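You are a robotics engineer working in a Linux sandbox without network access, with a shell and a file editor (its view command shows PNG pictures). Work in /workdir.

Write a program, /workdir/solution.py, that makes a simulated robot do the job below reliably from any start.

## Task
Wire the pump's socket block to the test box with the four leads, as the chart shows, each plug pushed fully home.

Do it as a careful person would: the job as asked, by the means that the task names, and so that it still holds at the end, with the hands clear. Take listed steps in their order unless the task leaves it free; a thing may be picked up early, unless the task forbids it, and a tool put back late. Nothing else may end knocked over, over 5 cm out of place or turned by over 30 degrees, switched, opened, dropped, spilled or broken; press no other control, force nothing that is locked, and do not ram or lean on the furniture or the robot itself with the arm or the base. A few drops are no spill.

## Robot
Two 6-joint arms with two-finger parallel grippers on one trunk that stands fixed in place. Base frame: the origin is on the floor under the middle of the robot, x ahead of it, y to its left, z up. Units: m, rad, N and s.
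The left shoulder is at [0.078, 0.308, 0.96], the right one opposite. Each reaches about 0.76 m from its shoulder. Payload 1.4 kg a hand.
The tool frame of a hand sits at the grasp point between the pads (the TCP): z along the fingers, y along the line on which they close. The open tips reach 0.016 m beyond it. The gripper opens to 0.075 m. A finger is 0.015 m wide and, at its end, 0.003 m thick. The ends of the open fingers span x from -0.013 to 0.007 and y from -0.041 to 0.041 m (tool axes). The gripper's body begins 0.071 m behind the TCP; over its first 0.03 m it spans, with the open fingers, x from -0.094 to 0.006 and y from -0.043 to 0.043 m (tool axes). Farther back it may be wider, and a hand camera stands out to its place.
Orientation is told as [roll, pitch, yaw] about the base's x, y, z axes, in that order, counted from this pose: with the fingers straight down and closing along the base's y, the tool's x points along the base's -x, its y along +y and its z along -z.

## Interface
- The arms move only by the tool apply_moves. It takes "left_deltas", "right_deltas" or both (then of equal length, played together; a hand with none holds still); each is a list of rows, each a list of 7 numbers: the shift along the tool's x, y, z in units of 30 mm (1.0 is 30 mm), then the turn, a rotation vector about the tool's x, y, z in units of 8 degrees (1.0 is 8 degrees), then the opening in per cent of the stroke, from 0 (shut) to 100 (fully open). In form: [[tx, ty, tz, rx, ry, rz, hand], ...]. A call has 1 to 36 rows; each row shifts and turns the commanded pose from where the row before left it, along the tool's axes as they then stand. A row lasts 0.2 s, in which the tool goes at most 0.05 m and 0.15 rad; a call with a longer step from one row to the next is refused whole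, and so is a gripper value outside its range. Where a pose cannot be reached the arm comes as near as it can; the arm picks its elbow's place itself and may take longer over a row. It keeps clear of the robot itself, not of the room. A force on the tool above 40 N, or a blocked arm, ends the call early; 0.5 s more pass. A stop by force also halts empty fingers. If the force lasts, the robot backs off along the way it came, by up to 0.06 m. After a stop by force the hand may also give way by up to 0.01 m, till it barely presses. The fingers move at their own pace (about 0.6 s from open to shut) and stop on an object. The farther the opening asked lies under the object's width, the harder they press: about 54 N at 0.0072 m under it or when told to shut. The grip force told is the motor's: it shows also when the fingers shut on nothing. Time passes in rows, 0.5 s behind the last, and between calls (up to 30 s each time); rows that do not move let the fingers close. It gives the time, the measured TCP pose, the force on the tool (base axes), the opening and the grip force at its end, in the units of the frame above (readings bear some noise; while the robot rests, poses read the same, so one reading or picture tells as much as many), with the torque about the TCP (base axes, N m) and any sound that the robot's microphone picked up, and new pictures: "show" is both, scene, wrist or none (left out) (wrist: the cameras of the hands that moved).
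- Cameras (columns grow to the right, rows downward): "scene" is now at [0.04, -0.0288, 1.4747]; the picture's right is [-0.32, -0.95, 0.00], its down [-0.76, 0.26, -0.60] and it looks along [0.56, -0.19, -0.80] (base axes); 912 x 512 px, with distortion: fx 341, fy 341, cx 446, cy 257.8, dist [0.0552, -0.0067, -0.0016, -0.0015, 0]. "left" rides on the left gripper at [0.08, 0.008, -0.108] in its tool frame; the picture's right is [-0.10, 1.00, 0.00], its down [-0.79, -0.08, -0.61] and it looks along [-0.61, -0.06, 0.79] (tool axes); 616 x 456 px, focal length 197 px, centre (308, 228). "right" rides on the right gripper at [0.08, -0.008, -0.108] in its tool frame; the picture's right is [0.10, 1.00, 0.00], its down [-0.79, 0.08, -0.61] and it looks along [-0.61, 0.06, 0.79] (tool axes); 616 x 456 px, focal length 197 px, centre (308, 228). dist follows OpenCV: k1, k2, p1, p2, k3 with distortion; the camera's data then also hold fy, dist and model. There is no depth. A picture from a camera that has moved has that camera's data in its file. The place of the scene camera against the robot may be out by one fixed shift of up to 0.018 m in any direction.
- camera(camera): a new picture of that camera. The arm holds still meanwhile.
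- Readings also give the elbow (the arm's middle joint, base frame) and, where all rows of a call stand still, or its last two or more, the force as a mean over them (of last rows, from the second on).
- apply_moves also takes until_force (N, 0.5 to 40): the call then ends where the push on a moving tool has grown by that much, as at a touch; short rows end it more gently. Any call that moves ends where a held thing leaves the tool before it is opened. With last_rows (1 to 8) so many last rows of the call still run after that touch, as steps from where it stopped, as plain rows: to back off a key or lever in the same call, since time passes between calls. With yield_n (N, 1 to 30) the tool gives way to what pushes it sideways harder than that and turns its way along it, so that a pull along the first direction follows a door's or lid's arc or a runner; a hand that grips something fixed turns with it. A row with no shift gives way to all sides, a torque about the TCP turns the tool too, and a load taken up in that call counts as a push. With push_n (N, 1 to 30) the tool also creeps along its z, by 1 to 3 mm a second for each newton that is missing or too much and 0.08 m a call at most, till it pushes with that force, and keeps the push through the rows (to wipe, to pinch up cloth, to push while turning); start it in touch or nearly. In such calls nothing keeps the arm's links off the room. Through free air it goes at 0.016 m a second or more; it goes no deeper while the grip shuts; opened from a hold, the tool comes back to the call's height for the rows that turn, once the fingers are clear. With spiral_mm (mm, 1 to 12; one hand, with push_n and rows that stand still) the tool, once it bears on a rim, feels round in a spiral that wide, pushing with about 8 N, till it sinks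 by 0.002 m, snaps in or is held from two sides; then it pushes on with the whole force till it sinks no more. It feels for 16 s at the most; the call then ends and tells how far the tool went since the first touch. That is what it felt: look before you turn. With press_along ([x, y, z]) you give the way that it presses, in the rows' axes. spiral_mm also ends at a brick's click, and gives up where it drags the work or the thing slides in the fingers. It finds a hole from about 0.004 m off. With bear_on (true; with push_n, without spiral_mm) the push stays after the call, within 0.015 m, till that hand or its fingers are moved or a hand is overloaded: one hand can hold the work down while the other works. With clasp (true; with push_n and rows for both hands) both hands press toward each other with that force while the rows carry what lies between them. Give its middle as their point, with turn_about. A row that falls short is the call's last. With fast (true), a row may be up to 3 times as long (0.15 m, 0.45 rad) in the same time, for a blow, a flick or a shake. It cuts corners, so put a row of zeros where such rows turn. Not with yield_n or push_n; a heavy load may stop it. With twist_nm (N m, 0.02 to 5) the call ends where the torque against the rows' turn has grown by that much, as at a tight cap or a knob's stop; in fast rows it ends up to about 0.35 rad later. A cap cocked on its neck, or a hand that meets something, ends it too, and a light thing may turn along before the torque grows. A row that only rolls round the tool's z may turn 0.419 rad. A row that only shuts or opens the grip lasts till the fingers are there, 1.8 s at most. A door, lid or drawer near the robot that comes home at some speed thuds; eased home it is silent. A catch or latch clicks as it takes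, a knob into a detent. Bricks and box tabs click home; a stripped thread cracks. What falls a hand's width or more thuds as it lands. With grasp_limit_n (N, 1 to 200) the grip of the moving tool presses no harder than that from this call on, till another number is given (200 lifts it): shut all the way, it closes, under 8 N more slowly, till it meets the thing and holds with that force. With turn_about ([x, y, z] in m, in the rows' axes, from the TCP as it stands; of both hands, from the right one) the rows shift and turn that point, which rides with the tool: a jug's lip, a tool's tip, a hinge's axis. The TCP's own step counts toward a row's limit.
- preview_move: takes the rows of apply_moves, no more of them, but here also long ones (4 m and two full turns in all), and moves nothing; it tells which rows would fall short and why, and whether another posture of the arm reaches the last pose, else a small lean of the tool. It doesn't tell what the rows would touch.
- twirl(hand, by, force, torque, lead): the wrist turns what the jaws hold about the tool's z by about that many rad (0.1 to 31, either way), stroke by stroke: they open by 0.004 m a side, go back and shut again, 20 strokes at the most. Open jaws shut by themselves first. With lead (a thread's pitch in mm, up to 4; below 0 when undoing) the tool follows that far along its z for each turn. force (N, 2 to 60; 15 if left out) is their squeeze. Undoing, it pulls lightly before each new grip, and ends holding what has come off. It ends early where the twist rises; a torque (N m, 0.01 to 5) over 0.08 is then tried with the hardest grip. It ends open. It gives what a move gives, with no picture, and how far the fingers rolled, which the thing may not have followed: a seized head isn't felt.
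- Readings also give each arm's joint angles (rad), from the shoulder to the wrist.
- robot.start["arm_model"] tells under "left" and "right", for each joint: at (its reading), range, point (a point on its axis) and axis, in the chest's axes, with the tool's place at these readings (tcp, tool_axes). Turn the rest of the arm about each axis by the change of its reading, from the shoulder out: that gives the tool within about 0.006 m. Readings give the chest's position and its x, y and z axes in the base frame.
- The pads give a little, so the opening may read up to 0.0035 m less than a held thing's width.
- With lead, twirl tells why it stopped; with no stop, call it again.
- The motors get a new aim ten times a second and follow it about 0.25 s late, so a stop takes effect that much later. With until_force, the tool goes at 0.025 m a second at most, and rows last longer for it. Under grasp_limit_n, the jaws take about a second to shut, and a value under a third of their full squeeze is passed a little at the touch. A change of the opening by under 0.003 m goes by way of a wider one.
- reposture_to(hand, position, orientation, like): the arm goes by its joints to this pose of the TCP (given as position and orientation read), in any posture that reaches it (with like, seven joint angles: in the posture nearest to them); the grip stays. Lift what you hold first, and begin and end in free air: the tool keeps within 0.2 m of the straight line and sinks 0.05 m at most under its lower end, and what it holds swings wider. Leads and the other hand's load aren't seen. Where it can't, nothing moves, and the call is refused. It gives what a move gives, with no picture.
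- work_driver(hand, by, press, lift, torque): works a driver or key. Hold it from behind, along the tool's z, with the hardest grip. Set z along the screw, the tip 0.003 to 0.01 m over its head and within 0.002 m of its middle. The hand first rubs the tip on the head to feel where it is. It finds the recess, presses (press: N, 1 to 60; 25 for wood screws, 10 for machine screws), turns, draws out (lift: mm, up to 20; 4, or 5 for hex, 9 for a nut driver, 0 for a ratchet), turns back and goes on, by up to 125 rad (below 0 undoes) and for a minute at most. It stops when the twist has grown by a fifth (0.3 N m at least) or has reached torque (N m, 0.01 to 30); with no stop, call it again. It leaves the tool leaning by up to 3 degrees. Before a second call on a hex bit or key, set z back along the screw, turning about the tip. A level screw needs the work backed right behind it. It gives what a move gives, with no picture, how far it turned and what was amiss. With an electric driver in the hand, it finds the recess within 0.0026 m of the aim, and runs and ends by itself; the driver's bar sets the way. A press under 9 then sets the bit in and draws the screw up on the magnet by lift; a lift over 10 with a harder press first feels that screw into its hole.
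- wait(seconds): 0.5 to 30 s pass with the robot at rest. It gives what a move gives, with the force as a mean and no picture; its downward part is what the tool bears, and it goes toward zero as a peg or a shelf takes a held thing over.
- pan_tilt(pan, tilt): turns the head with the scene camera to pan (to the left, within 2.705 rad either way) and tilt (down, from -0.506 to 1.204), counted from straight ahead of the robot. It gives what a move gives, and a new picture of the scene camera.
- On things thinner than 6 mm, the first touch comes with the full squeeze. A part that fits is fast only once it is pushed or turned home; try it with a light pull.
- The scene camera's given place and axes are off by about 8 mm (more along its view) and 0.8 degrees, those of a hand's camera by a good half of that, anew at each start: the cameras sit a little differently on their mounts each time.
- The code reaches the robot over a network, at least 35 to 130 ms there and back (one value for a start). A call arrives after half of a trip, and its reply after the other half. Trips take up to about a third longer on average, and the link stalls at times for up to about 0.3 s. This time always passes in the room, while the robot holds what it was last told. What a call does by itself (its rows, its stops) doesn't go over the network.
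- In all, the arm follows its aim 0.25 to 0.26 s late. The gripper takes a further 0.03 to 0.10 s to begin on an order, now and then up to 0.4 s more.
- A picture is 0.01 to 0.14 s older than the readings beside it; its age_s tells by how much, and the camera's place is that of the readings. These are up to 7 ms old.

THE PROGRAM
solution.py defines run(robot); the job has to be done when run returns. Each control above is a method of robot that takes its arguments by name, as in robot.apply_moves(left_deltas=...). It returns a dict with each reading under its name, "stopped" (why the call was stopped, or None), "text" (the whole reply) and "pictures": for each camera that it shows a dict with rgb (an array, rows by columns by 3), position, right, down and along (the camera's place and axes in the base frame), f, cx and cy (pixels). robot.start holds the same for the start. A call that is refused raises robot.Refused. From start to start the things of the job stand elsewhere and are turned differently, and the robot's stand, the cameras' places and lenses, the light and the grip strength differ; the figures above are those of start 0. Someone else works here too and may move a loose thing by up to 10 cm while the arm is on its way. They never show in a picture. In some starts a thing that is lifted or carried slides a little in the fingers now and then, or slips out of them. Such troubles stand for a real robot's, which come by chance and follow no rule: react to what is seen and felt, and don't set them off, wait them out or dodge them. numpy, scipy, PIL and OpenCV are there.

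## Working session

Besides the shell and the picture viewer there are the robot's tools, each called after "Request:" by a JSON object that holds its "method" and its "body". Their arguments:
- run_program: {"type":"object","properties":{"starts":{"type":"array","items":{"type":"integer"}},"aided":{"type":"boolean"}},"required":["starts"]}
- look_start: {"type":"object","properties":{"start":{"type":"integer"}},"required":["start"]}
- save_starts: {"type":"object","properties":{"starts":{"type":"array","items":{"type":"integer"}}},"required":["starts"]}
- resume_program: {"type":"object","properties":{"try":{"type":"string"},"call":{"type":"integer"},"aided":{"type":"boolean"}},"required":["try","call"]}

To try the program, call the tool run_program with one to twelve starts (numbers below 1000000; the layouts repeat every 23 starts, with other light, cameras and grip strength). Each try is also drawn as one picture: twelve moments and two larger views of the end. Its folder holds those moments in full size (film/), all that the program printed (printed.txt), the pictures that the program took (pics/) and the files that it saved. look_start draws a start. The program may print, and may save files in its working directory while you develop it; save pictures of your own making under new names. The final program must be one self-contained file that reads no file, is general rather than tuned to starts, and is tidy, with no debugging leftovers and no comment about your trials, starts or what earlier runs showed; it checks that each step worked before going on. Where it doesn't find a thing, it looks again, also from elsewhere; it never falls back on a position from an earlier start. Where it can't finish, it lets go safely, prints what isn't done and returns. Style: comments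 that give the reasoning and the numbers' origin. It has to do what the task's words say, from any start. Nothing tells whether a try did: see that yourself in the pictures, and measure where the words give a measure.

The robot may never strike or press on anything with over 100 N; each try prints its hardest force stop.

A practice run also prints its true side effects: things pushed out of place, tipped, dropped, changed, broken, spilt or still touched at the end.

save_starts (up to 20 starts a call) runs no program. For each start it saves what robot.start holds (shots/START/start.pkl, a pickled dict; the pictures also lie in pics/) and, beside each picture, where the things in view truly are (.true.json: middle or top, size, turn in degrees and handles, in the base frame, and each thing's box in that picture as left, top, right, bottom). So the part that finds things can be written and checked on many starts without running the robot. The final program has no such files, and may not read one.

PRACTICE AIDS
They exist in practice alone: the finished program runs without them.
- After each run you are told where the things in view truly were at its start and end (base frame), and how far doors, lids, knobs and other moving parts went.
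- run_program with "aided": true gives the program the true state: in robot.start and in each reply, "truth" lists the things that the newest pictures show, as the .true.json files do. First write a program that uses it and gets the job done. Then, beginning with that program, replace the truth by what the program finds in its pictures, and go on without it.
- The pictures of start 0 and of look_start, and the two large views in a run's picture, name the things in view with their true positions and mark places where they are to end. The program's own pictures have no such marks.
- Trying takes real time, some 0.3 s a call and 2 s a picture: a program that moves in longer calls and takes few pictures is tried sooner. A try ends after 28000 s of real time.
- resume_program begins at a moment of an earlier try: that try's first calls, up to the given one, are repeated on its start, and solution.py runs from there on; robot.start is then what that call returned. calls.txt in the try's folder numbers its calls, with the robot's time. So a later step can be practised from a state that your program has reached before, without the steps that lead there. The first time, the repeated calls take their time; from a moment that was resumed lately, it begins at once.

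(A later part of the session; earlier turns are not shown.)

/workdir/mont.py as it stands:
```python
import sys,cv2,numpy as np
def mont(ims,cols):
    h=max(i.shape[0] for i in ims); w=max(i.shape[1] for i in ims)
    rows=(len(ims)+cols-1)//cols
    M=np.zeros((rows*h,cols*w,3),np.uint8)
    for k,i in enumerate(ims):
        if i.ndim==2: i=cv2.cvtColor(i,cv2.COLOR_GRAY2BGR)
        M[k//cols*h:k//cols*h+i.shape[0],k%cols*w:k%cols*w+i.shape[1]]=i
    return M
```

View /workdir/v/m2.png

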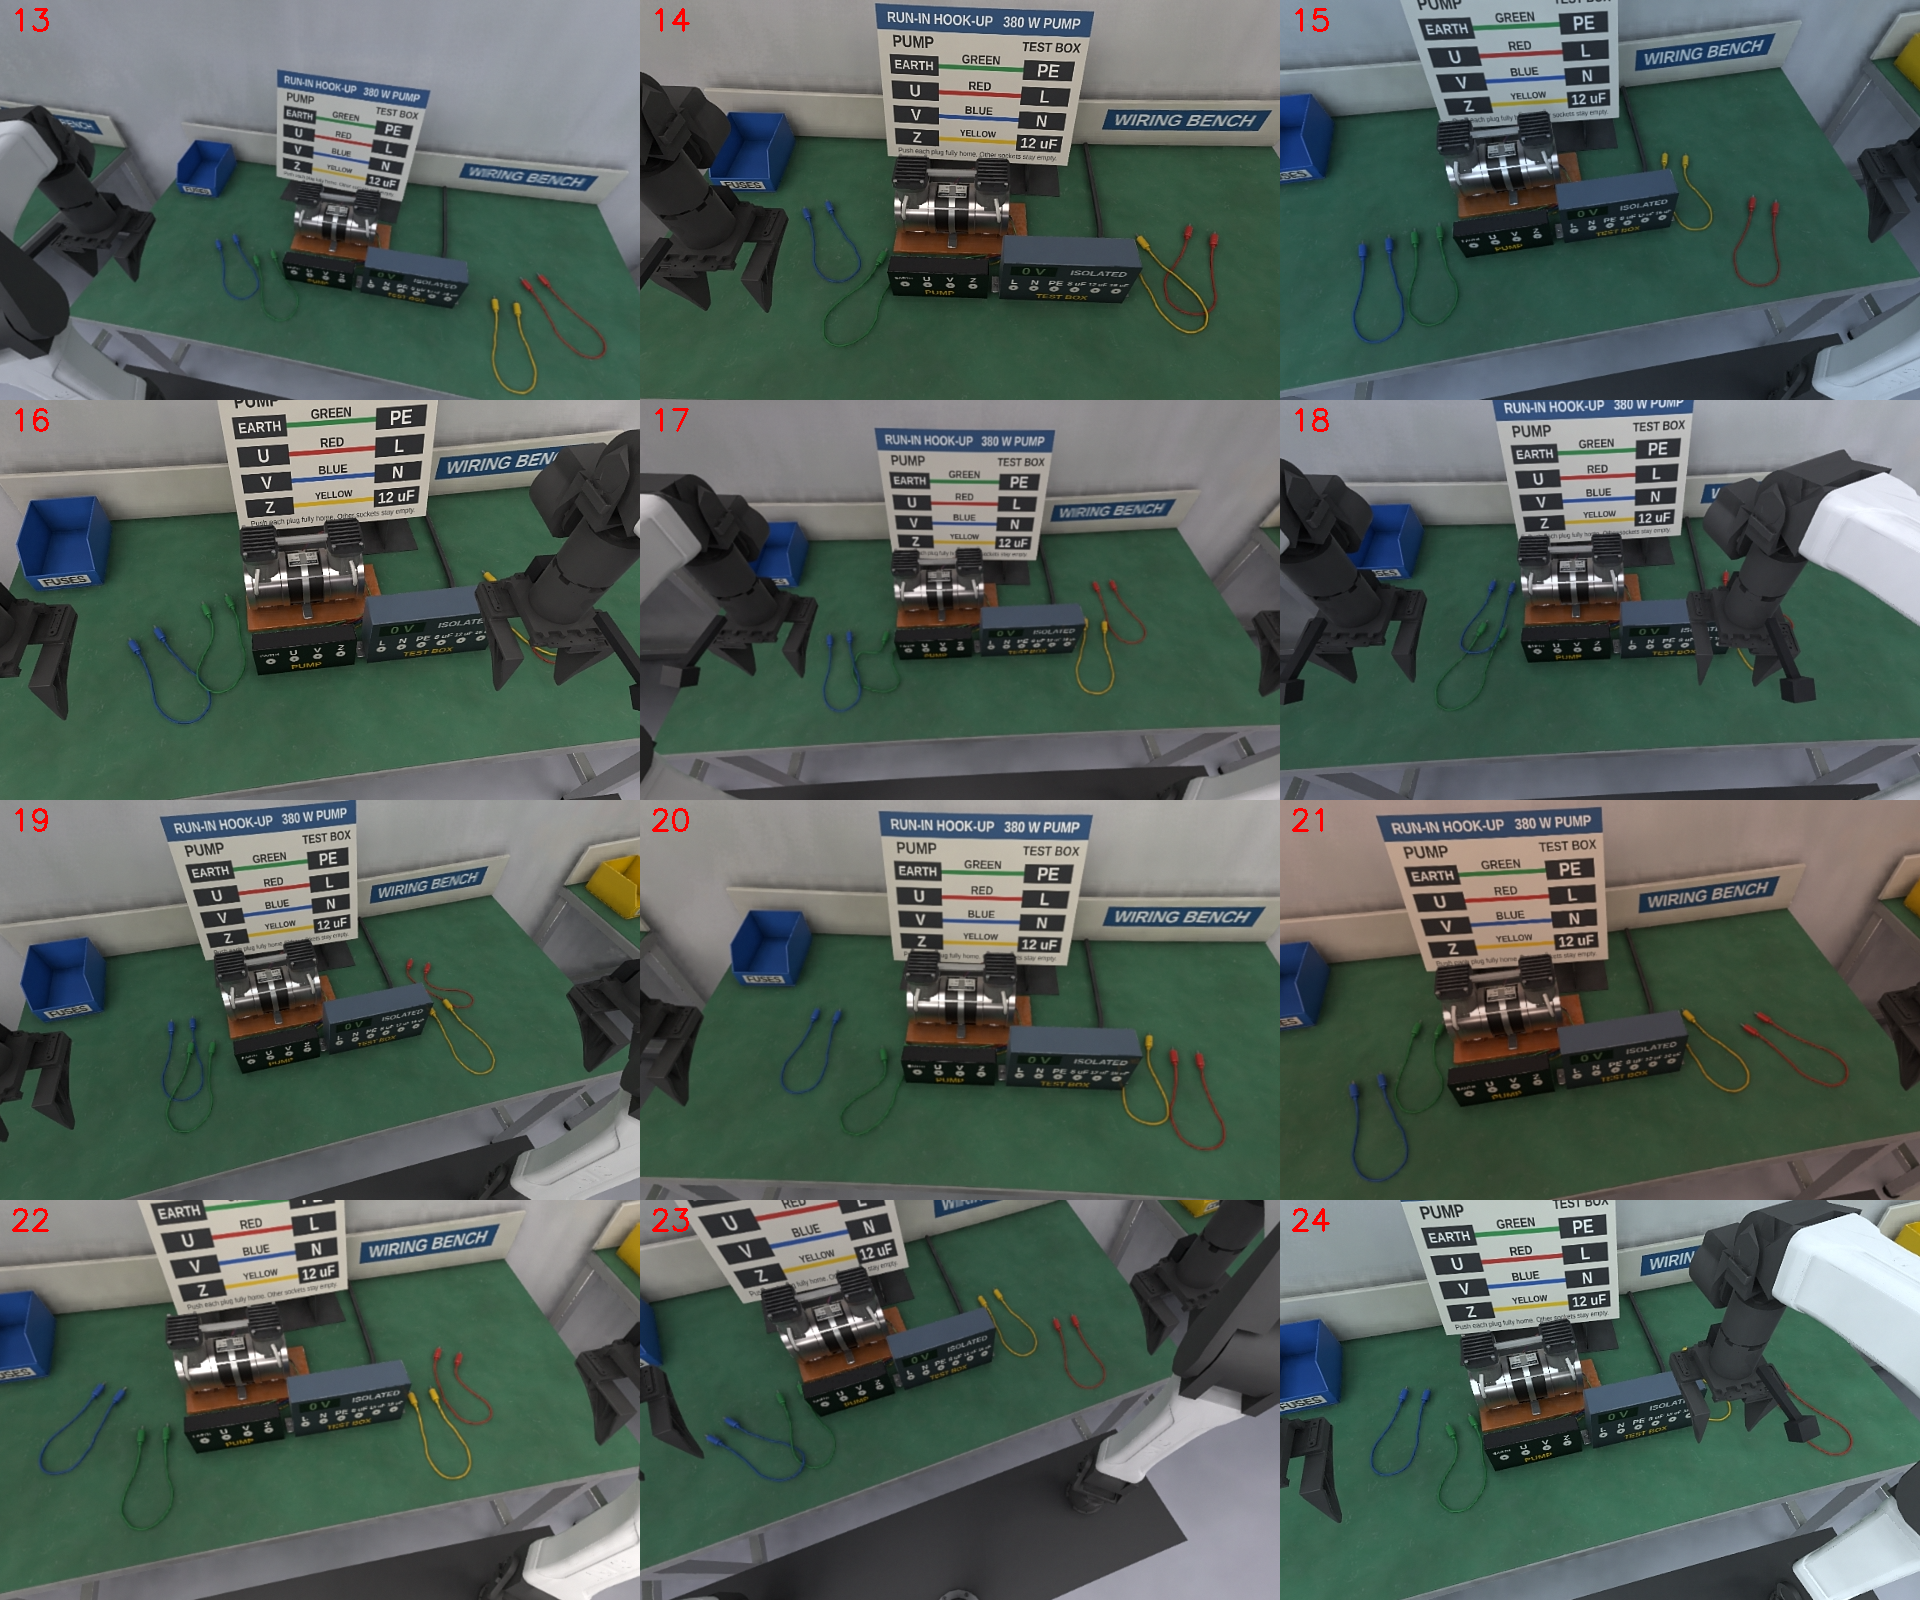

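```bash
cd /workdir; cat > kin.py <<'E'
import numpy as np, pickle
from scipy.spatial.transform import Rotation as Rot
def rot(v): return Rot.from_rotvec(v).as_matrix()
HOME=np.diag([-1.,1,-1])
J=[0,1,3,4,5,6]
def rodr(a,t):
    K=np.array([[0,-a[2],a[1]],[a[2],0,-a[0]],[-a[1],a[0],0]])
    return np.eye(3)+np.sin(t)*K+(1-np.cos(t))*K@K
class Kin:
    def __init__(s,m,chest=np.array([0,0,.96])):
        s.at=np.array(m['at'])[J]; s.rng=np.array(m['range'])[J]; s.pt=np.array(m['point'])[J]+chest
        s.ax=np.array(m['axis'])[J]; s.ax/=np.linalg.norm(s.ax,axis=1)[:,None]
        s.tcp=np.array(m['tcp'])+chest; s.R=np.array(m['tool_axes']).T
    def fk(s,q):
        R=np.eye(3);t=np.zeros(3);P=[];A=[]
        for i in range(6):
            P.append(R@s.pt[i]+t);A.append(R@s.ax[i])
            r=rodr(s.ax[i],q[i]-s.at[i]); t=t+R@(s.pt[i]-r@s.pt[i]); R=R@r
        return R@s.tcp+t,R@s.R,np.array(P),np.array(A)
    def ik(s,p,R,q=None):
        q=s.at.copy() if q is None else q.copy()
        for it in range(60):
            pp,RR,P,A=s.fk(q)
            e=np.r_[p-pp,0.2*Rot.from_matrix(R@RR.T).as_rotvec()]
            if np.linalg.norm(e)<2e-4: break
            Jm=np.r_[np.cross(A,pp-P).T,0.2*A.T]
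            d=Jm.T@np.linalg.solve(Jm@Jm.T+1e-4*np.eye(6),e)
            d*=min(1,0.4/np.abs(d).max())
            q=np.clip(q+d,s.rng[:,0],s.rng[:,1])
        return q,np.linalg.norm(e)
def ori(yaw=0,tilt=0,roll=0):
    return rot([0,0,np.radians(yaw)])@rot([np.radians(roll),0,0])@rot([0,-np.radians(tilt),0])@HOME
if __name__=='__main__':
    d=pickle.load(open('shots/0/start.pkl','rb'))
    K=Kin(d['arm_model']['left'])
    print(K.fk(np.array([0,0,1.57,1.57,1.57,0]))[:3])
    np.set_printoptions(precision=2,suppress=True)
    for z in (0.75,0.79):
      for tilt in (0,15,25,35,45):
        for roll in (0,-25):
          row=[]
          for y in (0.45,0.3,0.2,0.1,0,-0.1,-0.2):
            ok=[x for x in np.arange(0.3,0.82,0.02) if K.ik(np.array([x,y,z]),ori(0,tilt,roll))[1]<1e-3]
            row.append(f'{min(ok):.2f}-{max(ok):.2f}' if ok else '    -    ')
          print(z,tilt,roll,row)
E
python3 kin.py
```

```text
(array([0.28130198, 0.29980715, 1.04383676]), array([[-9.99960965e-01,  8.30469470e-05,  1.40598528e-03],
       [ 8.39063427e-05,  1.00004495e+00, -7.18637389e-04],
       [-1.40063870e-03, -7.73640781e-04, -1.00001570e+00]]), array([[0.06      , 0.3       , 0.9191    ],
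       [0.08000321, 0.29995997, 0.96      ],
       [0.0799844 , 0.29994269, 1.22395448],
       [0.32495047, 0.29995388, 1.28415709],
       [0.3645839 , 0.2999345 , 1.21021197],
       [0.32516145, 0.29994461, 1.17485591]]))
0.75 0 0 ['0.30-0.52', '0.30-0.54', '0.30-0.54', '0.30-0.50', '0.30-0.46', '0.30-0.36', '    -    ']
0.75 0 -25 ['0.30-0.48', '0.30-0.54', '0.30-0.54', '0.30-0.54', '0.30-0.50', '0.30-0.46', '0.30-0.36']
0.75 15 0 ['0.30-0.58', '0.30-0.60', '0.30-0.60', '0.30-0.56', '0.30-0.52', '0.30-0.42', '    -    ']
0.75 15 -25 ['0.30-0.54', '0.30-0.60', '0.30-0.60', '0.30-0.60', '0.30-0.58', '0.30-0.52', '0.30-0.44']
0.75 25 0 ['0.30-0.62', '0.30-0.64', '0.30-0.64', '0.30-0.62', '0.30-0.56', '0.30-0.48', '0.30-0.32']
0.75 25 -25 ['0.30-0.60', '0.30-0.64', '0.30-0.66', '0.30-0.64', '0.30-0.62', '0.30-0.56', '0.30-0.48']
0.75 35 0 ['0.30-0.66', '0.30-0.68', '0.30-0.68', '0.30-0.66', '0.30-0.60', '0.30-0.52', '0.30-0.36']
0.75 35 -25 ['0.30-0.64', '0.30-0.68', '0.30-0.70', '0.30-0.68', '0.30-0.64', '0.30-0.60', '0.30-0.50']
0.75 45 0 ['0.30-0.70', '0.32-0.72', '0.30-0.72', '0.30-0.68', '0.30-0.64', '0.30-0.56', '0.30-0.40']
0.75 45 -25 ['0.30-0.68', '0.30-0.72', '0.30-0.72', '0.30-0.72', '0.30-0.68', '0.30-0.62', '0.30-0.54']
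0.79 0 0 ['0.30-0.52', '0.30-0.54', '0.30-0.52', '0.30-0.50', '0.30-0.44', '0.30-0.36', '    -    ']
0.79 0 -25 ['0.30-0.48', '0.30-0.54', '0.30-0.54', '0.30-0.54', '0.30-0.50', '0.30-0.46', '0.30-0.36']
0.79 15 0 ['0.30-0.58', '0.30-0.60', '0.30-0.60', '0.30-0.56', '0.30-0.50', '0.30-0.42', '    -    ']
0.79 15 -25 ['0.30-0.54', '0.30-0.60', '0.30-0.60', '0.30-0.60', '0.30-0.56', '0.30-0.52', '0.30-0.42']
0.79 25 0 ['0.30-0.62', '0.30-0.64', '0.30-0.64', '0.30-0.60', '0.30-0.56', '0.30-0.46', '0.30-0.30']
0.79 25 -25 ['0.30-0.58', '0.30-0.64', '0.30-0.66', '0.30-0.64', '0.30-0.60', '0.30-0.56', '0.30-0.46']
0.79 35 0 ['0.30-0.66', '0.30-0.68', '0.30-0.68', '0.30-0.64', '0.30-0.60', '0.30-0.52', '0.30-0.36']
0.79 35 -25 ['0.30-0.64', '0.30-0.68', '0.30-0.70', '0.30-0.68', '0.30-0.64', '0.30-0.60', '0.30-0.50']
0.79 45 0 ['0.30-0.70', '0.30-0.72', '0.30-0.72', '0.30-0.68', '0.30-0.64', '0.30-0.56', '0.30-0.40']
0.79 45 -25 ['0.30-0.68', '0.30-0.72', '0.32-0.72', '0.30-0.72', '0.30-0.68', '0.30-0.62', '0.30-0.54']
```

```bash
cd /workdir; cat > devlib.py <<'E'
import numpy as np, pickle, cv2, time
from scipy.spatial.transform import Rotation as Rot
np.set_printoptions(precision=4,suppress=True,linewidth=160)
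def rot(v): return Rot.from_rotvec(v).as_matrix()
def rvec(R): return Rot.from_matrix(R).as_rotvec()
HOME=np.diag([-1.,1,-1])
def ori(yaw=0,tilt=0,roll=0):
    return rot([0,0,np.radians(yaw)])@rot([np.radians(roll),0,0])@rot([0,-np.radians(tilt),0])@HOME
def rpy2R(o): return Rot.from_euler('xyz',o).as_matrix()@HOME
LOG=[]
def log(tag,r):
    LOG.append((tag,r)); pickle.dump(LOG,open('log.pkl','wb'))
class Arm:
    def __init__(s,robot,side):
        s.r=robot; s.side=side; s.read(robot.start); s.cp=s.p.copy(); s.cR=s.R.copy(); s.g=min(100,s.w/0.075*100)
    def read(s,r):
        s.p=np.array(r[s.side+'_position']); s.R=rpy2R(r[s.side+'_orientation']); s.w=r[s.side+'_width']; s.F=np.array(r[s.side+'_wrist_force']); s.q=np.array(r[s.side+'_joint angles'])
    def rows(s,p,R,step=0.03,astep=0.12):
        d=p-s.cp; w=rvec(s.cR.T@R)
        n=int(max(1,np.ceil(np.linalg.norm(d)/step),np.ceil(np.linalg.norm(w)/astep)))
        out=[]
        for i in range(n):
            Ri=s.cR@rot(w*i/n)
            out.append([*(Ri.T@d/n/0.03),*(np.degrees(w/n)/8),s.g])
        s.cp=np.array(p,float); s.cR=R
        return [[float(x) for x in r] for r in out]
    def go(s,p,R=None,g=None,tag='',step=0.03,still=0,**kw):
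        if g is not None: s.g=g
        rows=s.rows(np.array(p,float),s.cR if R is None else R,step)+[[0,0,0,0,0,0,float(s.g)]]*still
        r=s.r.apply_moves(**{s.side+'_deltas':rows},**kw); s.read(r)
        print(tag,s.side,'t',r['time'],'cmd',s.cp,'err',(s.p-s.cp)*1000,'rot',np.degrees(rvec(s.R@s.cR.T)),'F',s.F,'w',s.w,r['stopped'])
        log(tag,dict(r,cp=s.cp.copy(),cR=s.cR.copy()))
        return r
E
cat > exp1.py <<'E'
def run(robot):
    L=Arm(robot,'left'); R=Arm(robot,'right')
    log('start',robot.start)
    r=robot.pan_tilt(pan=0,tilt=0.85); log('scene',r); print(r['text'])
    r=L.go([0.42,0.12,0.92],ori(0,25,0),show='wrist',tag='a'); print(r['text'])
    for i in range(3): L.go(L.cp,tag='still')
    L.go([0.45,0.08,0.83],show='wrist',tag='b')
    L.go([0.48,0.06,0.80],show='wrist',tag='c')
    L.go([0.47,0.0,0.80],ori(0,25,-15),show='wrist',tag='d')
    L.go([0.47,0.06,0.80],ori(0,25,0),g=15,show='wrist',tag='e',still=3)
    L.go([0.47,0.06,0.82],ori(0,45,0),g=100,show='both',tag='f',still=3)
    L.go([0.50,0.39,0.86],ori(30,25,0),show='wrist',tag='g')
    L.go([0.51,0.40,0.79],ori(39,25,0),show='wrist',tag='h')
    L.go([0.57,0.24,0.82],ori(8,25,0),show='wrist',tag='i')
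    L.go([0.3,0.4,1.0],ori(0,0,0),tag='j')
    R.go([0.42,-0.2,0.92],ori(0,25,0),show='wrist',tag='k')
    R.go([0.47,-0.2,0.81],show='wrist',tag='l')
    R.go([0.47,-0.12,0.80],show='wrist',tag='m')
    R.go([0.45,-0.03,0.82],ori(0,25,15),show='both',tag='n')
E
cat devlib.py exp1.py > solution.py
```

```text
(no output)
```

Request:
{"method": "run_program", "body": {"starts": [0], "aided": true}}

```text
start 0: the program ran to its end; ended at 31 s after 18 calls; force stops 0; side effects: none; picture: runs/003_start0/film.png
truly, at the start (base frame, m): green test lead middle [0.453, 0.199, 0.743]; green plug middle [0.579, 0.242, 0.747], turned -82.0 degrees; green plug middle [0.587, 0.189, 0.747], turned -83.0 degrees; red test lead middle [0.407, -0.533, 0.743]; red plug middle [0.54, -0.524, 0.747], turned -98.0 degrees; red plug middle [0.532, -0.577, 0.747], turned -98.0 degrees; blue test lead middle [0.435, 0.299, 0.744]; blue plug middle [0.518, 0.405, 0.747], turned -51.0 degrees; blue plug middle [0.552, 0.362, 0.747], turned -54.0 degrees; yellow test lead middle [0.571, -0.403, 0.743]; yellow plug middle [0.697, -0.36, 0.747], turned -83.0 degrees; yellow plug middle [0.704, -0.414, 0.747], turned -83.0 degrees
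truly, at the end (base frame, m): green test lead middle [0.453, 0.199, 0.743]; green plug middle [0.579, 0.242, 0.747], turned -82.0 degrees; green plug middle [0.587, 0.189, 0.747], turned -83.0 degrees; blue test lead middle [0.435, 0.299, 0.744]; blue plug middle [0.518, 0.405, 0.747], turned -51.0 degrees; blue plug middle [0.552, 0.362, 0.747], turned -54.0 degrees; yellow plug middle [0.697, -0.36, 0.747], turned -83.0 degrees; yellow plug middle [0.704, -0.414, 0.747], turned -83.0 degrees; hook-up chart middle [0.87, 0.026, 0.928], turned -92.0 degrees
, 0.295, 0.0, 1.74, 0.745, 1.749, 0.442]
left_elbow: [0.1438, 0.2527, 1.213]
right_position: [0.2315, -0.4955, 1.0209]
right_orientation: [-0.009, 0.005, -0.01]
right_wrist_force: [-0.3, 0.2, 0.0]
right_moment: [-0.01, -0.01, 0.03]
right_width: 0.0748
right_grasp_force: 0.0
right_joint angles: [-0.733, 0.082, 0.0, 1.58, 1.478, 1.581, -0.721]
right_elbow: [0.0919, -0.3263, 1.2227]
left joints allow a turn about the tool's z of: [2.618, -1.571]
chest position: [-0.0001, 0.0001, 0.96]
chest axes: [[1.0, 0.0, 0.0], [0.0, 1.0, 0.0], [0.0, 0.0, 1.0]]
head pan, tilt: [0.0, 0.848]
still left t 5.1 cmd [0.42 0.12 0.92] err [-7.8  4.3 -1.8] rot [-0.204   1.3949 -0.4954] F [-4.5  2.9 -1.2] w 0.075 None
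still left t 5.9 cmd [0.42 0.12 0.92] err [-7.8  4.2 -1.8] rot [-0.204   1.3949 -0.4954] F [-5.7  2.3 -0.9] w 0.075 None
still left t 6.6 cmd [0.42 0.12 0.92] err [-7.7  4.2 -1.7] rot [-0.204   1.3949 -0.4954] F [-4.8  2.9 -0.7] w 0.075 None
b left t 8.0 cmd [0.45 0.08 0.83] err [-10.6   7.5  -0.8] rot [ 0.4817  2.0793 -0.3635] F [-4.4  4.6 -1.1] w 0.075 None
c left t 9.0 cmd [0.48 0.06 0.8 ] err [-8.7  8.   6.9] rot [ 0.211   1.3938 -0.0776] F [-8.4  5.4  3.6] w 0.0746 None
d left t 10.2 cmd [0.47 0.   0.8 ] err [ 2.5  6.3 10.2] rot [ 1.8664 -0.5097 -0.0483] F [-1.1 -0.3  5.1] w 0.0753 None
e left t 12.0 cmd [0.47 0.06 0.8 ] err [ 0.8 -5.9  1.2] rot [-1.2972 -0.1014 -0.0908] F [-0.4  0.6  0.3] w 0.0111 None
f left t 13.8 cmd [0.47 0.06 0.82] err [ -2.1   0.5 -10.8] rot [0.2061 1.5697 0.1425] F [ 3.3 -3.2 -1.9] w 0.0751 None
g left t 16.8 cmd [0.5  0.39 0.86] err [4.5 3.8 5.3] rot [ 0.9954 -1.9853  1.1504] F [-6.2 -0.6 -0.7] w 0.0751 None
h left t 18.0 cmd [0.51 0.4  0.79] err [-1.3 -3.1  8.1] rot [-0.429   0.1232 -1.4196] F [0.2 0.1 0.8] w 0.0751 None
i left t 20.0 cmd [0.57 0.24 0.82] err [1.4 0.2 7.2] rot [ 0.3173 -1.4397  0.8733] F [-6.3  1.4 -0.4] w 0.0751 None
j left t 23.2 cmd [0.3 0.4 1. ] err [ 2.   1.1 -8.5] rot [0.2258 0.403  0.9732] F [ 0.4 -0.1 -1.7] w 0.0751 None
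k right t 26.3 cmd [ 0.42 -0.2   0.92] err [-11.6  -2.4  -3.6] rot [-0.0219  2.0816  1.2031] F [-4.7 -1.  -1.3] w 0.0748 None
l right t 27.9 cmd [ 0.47 -0.2   0.81] err [-9.  -0.8  0. ] rot [-0.2562  1.395  -0.519 ] F [-3.4 -0.1  0.6] w 0.0748 None
m right t 29.1 cmd [ 0.47 -0.12  0.8 ] err [ -8.7 -10.9   6.2] rot [-1.6241  0.98    0.18  ] F [-10.3  -6.7   7.4] w 0.0747 None
n right t 30.5 cmd [ 0.45 -0.03  0.82] err [-5.2 -7.5 -2.1] rot [-1.9632  0.5856  0.6027] F [-4.2 -2.4  0.3] w 0.0748 None
```

```bash
cd /workdir; ls runs/003_start0 runs/003_start0/*/; cat runs/003_start0/calls.txt | cut -c1-200 | head -5; head -45 runs/003_start0/printed.txt; python3 -c "
from mont import *
import glob
fs=sorted(f for f in glob.glob('runs/003_start0/pics/*.png') if 'scene' not in f)
ims=[]
for f in fs:
    im=cv2.imread(f)[::-1,::-1].copy(); cv2.putText(im,f[-14:],(10,30),0,1,(0,0,255),2); ims.append(im)
cv2.imwrite('v/a.png',mont(ims[-12:],3))
"
```

```text
runs/003_start0:
calls.txt
film
film.png
log.pkl
pics
printed.txt
solution.py

runs/003_start0/film/:
00_0s.png
01_1s.png
02_1s.png
03_7s.png
04_12s.png
05_14s.png
06_14s.png
07_20s.png
08_26s.png
09_31s.png
10_31s.png
11_31s.png

runs/003_start0/pics/:
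000_left.json
000_left.png
000_right.json
000_right.png
000_scene.json
000_scene.png
001_scene.json
001_scene.png
002_left.json
002_left.png
007_left.json
007_left.png
008_left.json
008_left.png
009_left.json
009_left.png
010_left.json
010_left.png
012_left.json
012_left.png
012_scene.json
012_scene.png
013_left.json
013_left.png
014_left.json
014_left.png
015_left.json
015_left.png
018_right.json
018_right.png
020_right.json
020_right.png
021_right.json
021_right.png
022_right.json
022_right.png
022_scene.json
022_scene.png
1 1.4 s pan_tilt
2 4.3 s apply_moves
3 5.1 s apply_moves
4 5.9 s apply_moves
5 6.6 s apply_moves
time: 1.4
left_position: [0.288, 0.4248, 1.0208]
left_orientation: [0.0, 0.005, 0.011]
left_wrist_force: [0.2, -0.1, -0.1]
left_moment: [0.01, -0.01, 0.02]
left_width: 0.075
left_grasp_force: 0.0
left_joint angles: [-0.429, 0.119, 0.0, 1.539, 1.489, 1.574, -0.421]
left_elbow: [0.1089, 0.3217, 1.2202]
right_position: [0.2316, -0.4955, 1.0209]
right_orientation: [-0.009, 0.005, -0.01]
right_wrist_force: [-0.7, -0.7, -0.4]
right_moment: [-0.01, -0.01, 0.03]
right_width: 0.0748
right_grasp_force: 0.1
right_joint angles: [-0.733, 0.082, 0.0, 1.58, 1.478, 1.581, -0.721]
right_elbow: [0.0919, -0.3263, 1.2227]
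chest position: [-0.0001, 0.0001, 0.96]
chest axes: [[1.0, 0.0, 0.0], [0.0, 1.0, 0.0], [0.0, 0.0, 1.0]]
head pan, tilt: [0.0, 0.848]
a left t 4.3 cmd [0.42 0.12 0.92] err [-10.6   4.6  -2.7] rot [-0.088   1.9679 -1.0206] F [-5.3  2.9 -0.7] w 0.075 None
time: 4.3
left_position: [0.4094, 0.1246, 0.9173]
left_orientation: [-0.002, -0.402, -0.017]
left_wrist_force: [-5.3, 2.9, -0.7]
left_moment: [0.01, 0.1, -0.03]
left_width: 0.075
left_grasp_force: 0.0
left_joint angles: [0.492, 0.295, 0.0, 1.74, 0.745, 1.749, 0.442]
left_elbow: [0.1438, 0.2527, 1.213]
right_position: [0.2315, -0.4955, 1.0209]
right_orientation: [-0.009, 0.005, -0.01]
right_wrist_force: [-0.3, 0.2, 0.0]
right_moment: [-0.01, -0.01, 0.03]
right_width: 0.0748
right_grasp_force: 0.0
right_joint angles: [-0.733, 0.082, 0.0, 1.58, 1.478, 1.581, -0.721]
right_elbow: [0.0919, -0.3263, 1.2227]
left joints allow a turn about the tool's z of: [2.618, -1.571]
chest position: [-0.0001, 0.0001, 0.96]
chest axes: [[1.0, 0.0, 0.0], [0.0, 1.0, 0.0], [0.0, 0.0, 1.0]]
head pan, tilt: [0.0, 0.848]
still left t 5.1 cmd [0.42 0.12 0.92] err [-7.8  4.3 -1.8] rot [-0.204   1.3949 -0.4954] F [-4.5  2.9 -1.2] w 0.075 None
still left t 5.9 cmd [0.42 0.12 0.92] err [-7.8  4.2 -1.8] rot [-0.204   1.3949 -0.4954] F [-5.7  2.3 -0.9] w 0.075 None
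still left t 6.6 cmd [0.42 0.12 0.92] err [-7.7  4.2 -1.7] rot [-0.204   1.3949 -0.4954] F [-4.8  2.9 -0.7] w 0.075 None
```

View /workdir/v/a.png

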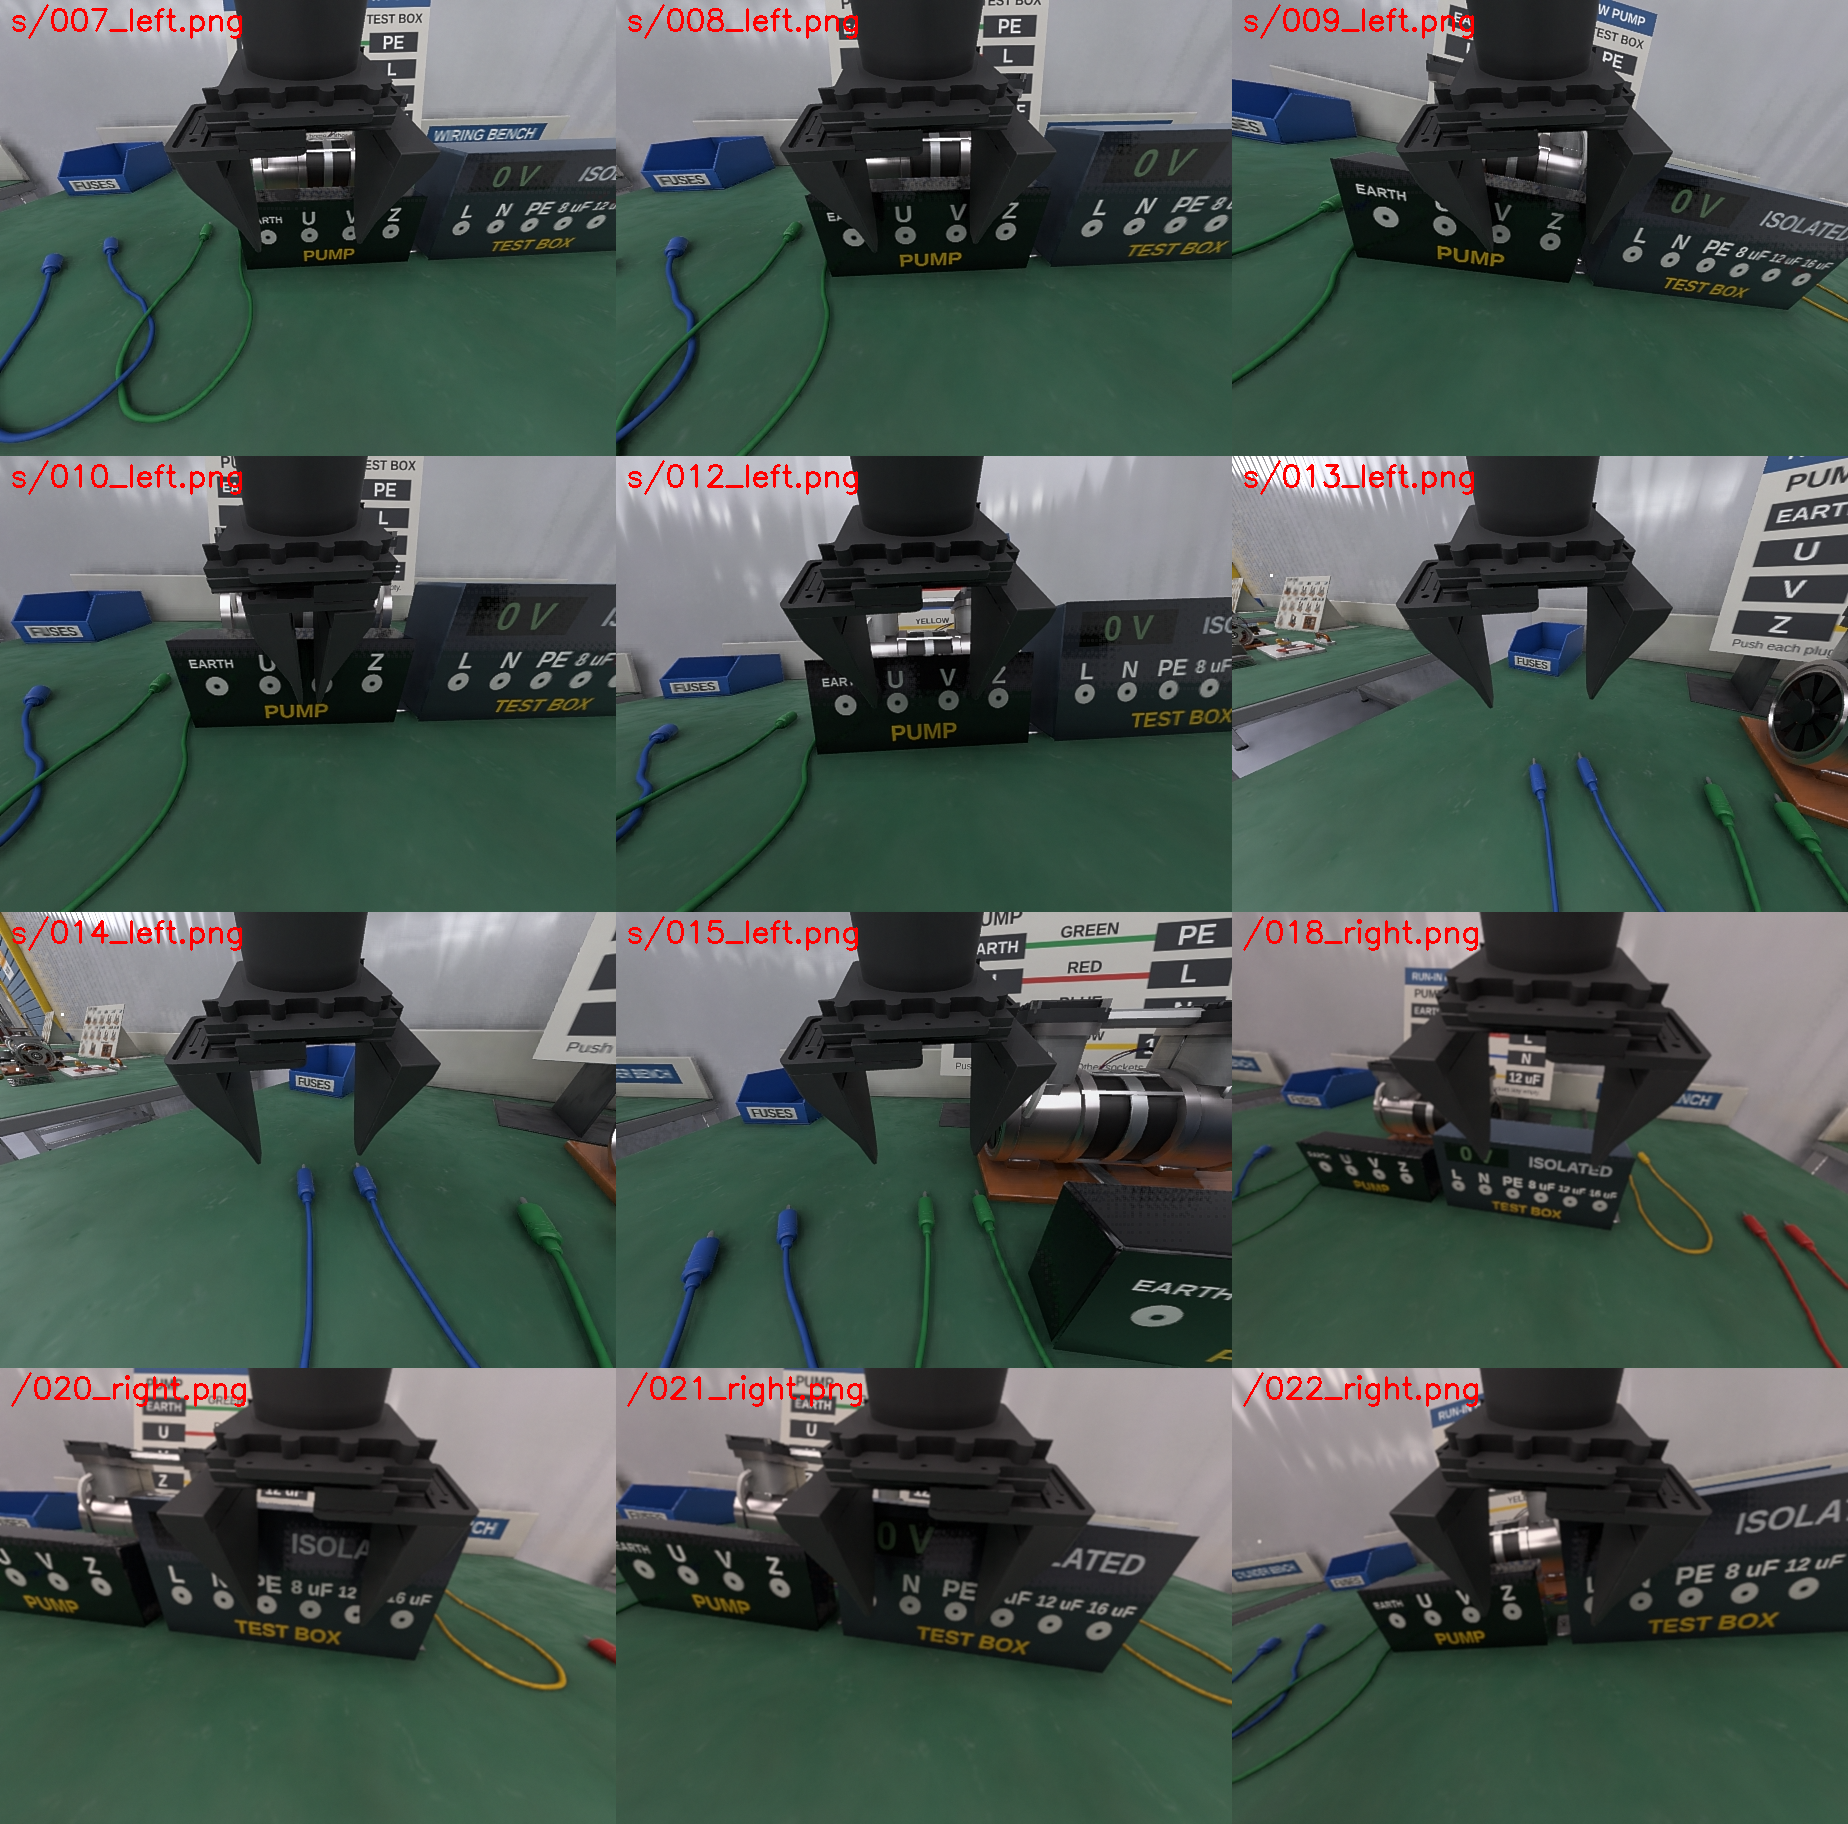

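```bash
cd /workdir; python3 -c "
from mont import *
def c(f,x0,y0,w,h,k):
    im=cv2.imread('runs/003_start0/pics/'+f)[::-1,::-1][y0:y0+h,x0:x0+w]; return cv2.resize(im,None,fx=k,fy=k,interpolation=cv2.INTER_CUBIC)
cv2.imwrite('v/a.png',mont([c('013_left.png',440,300,176,130,5),c('015_left.png',40,270,176,130,5),c('014_left.png',230,200,176,130,5),c('012_left.png',200,190,176,130,5)],2))
"
```

```text
(no output)
```

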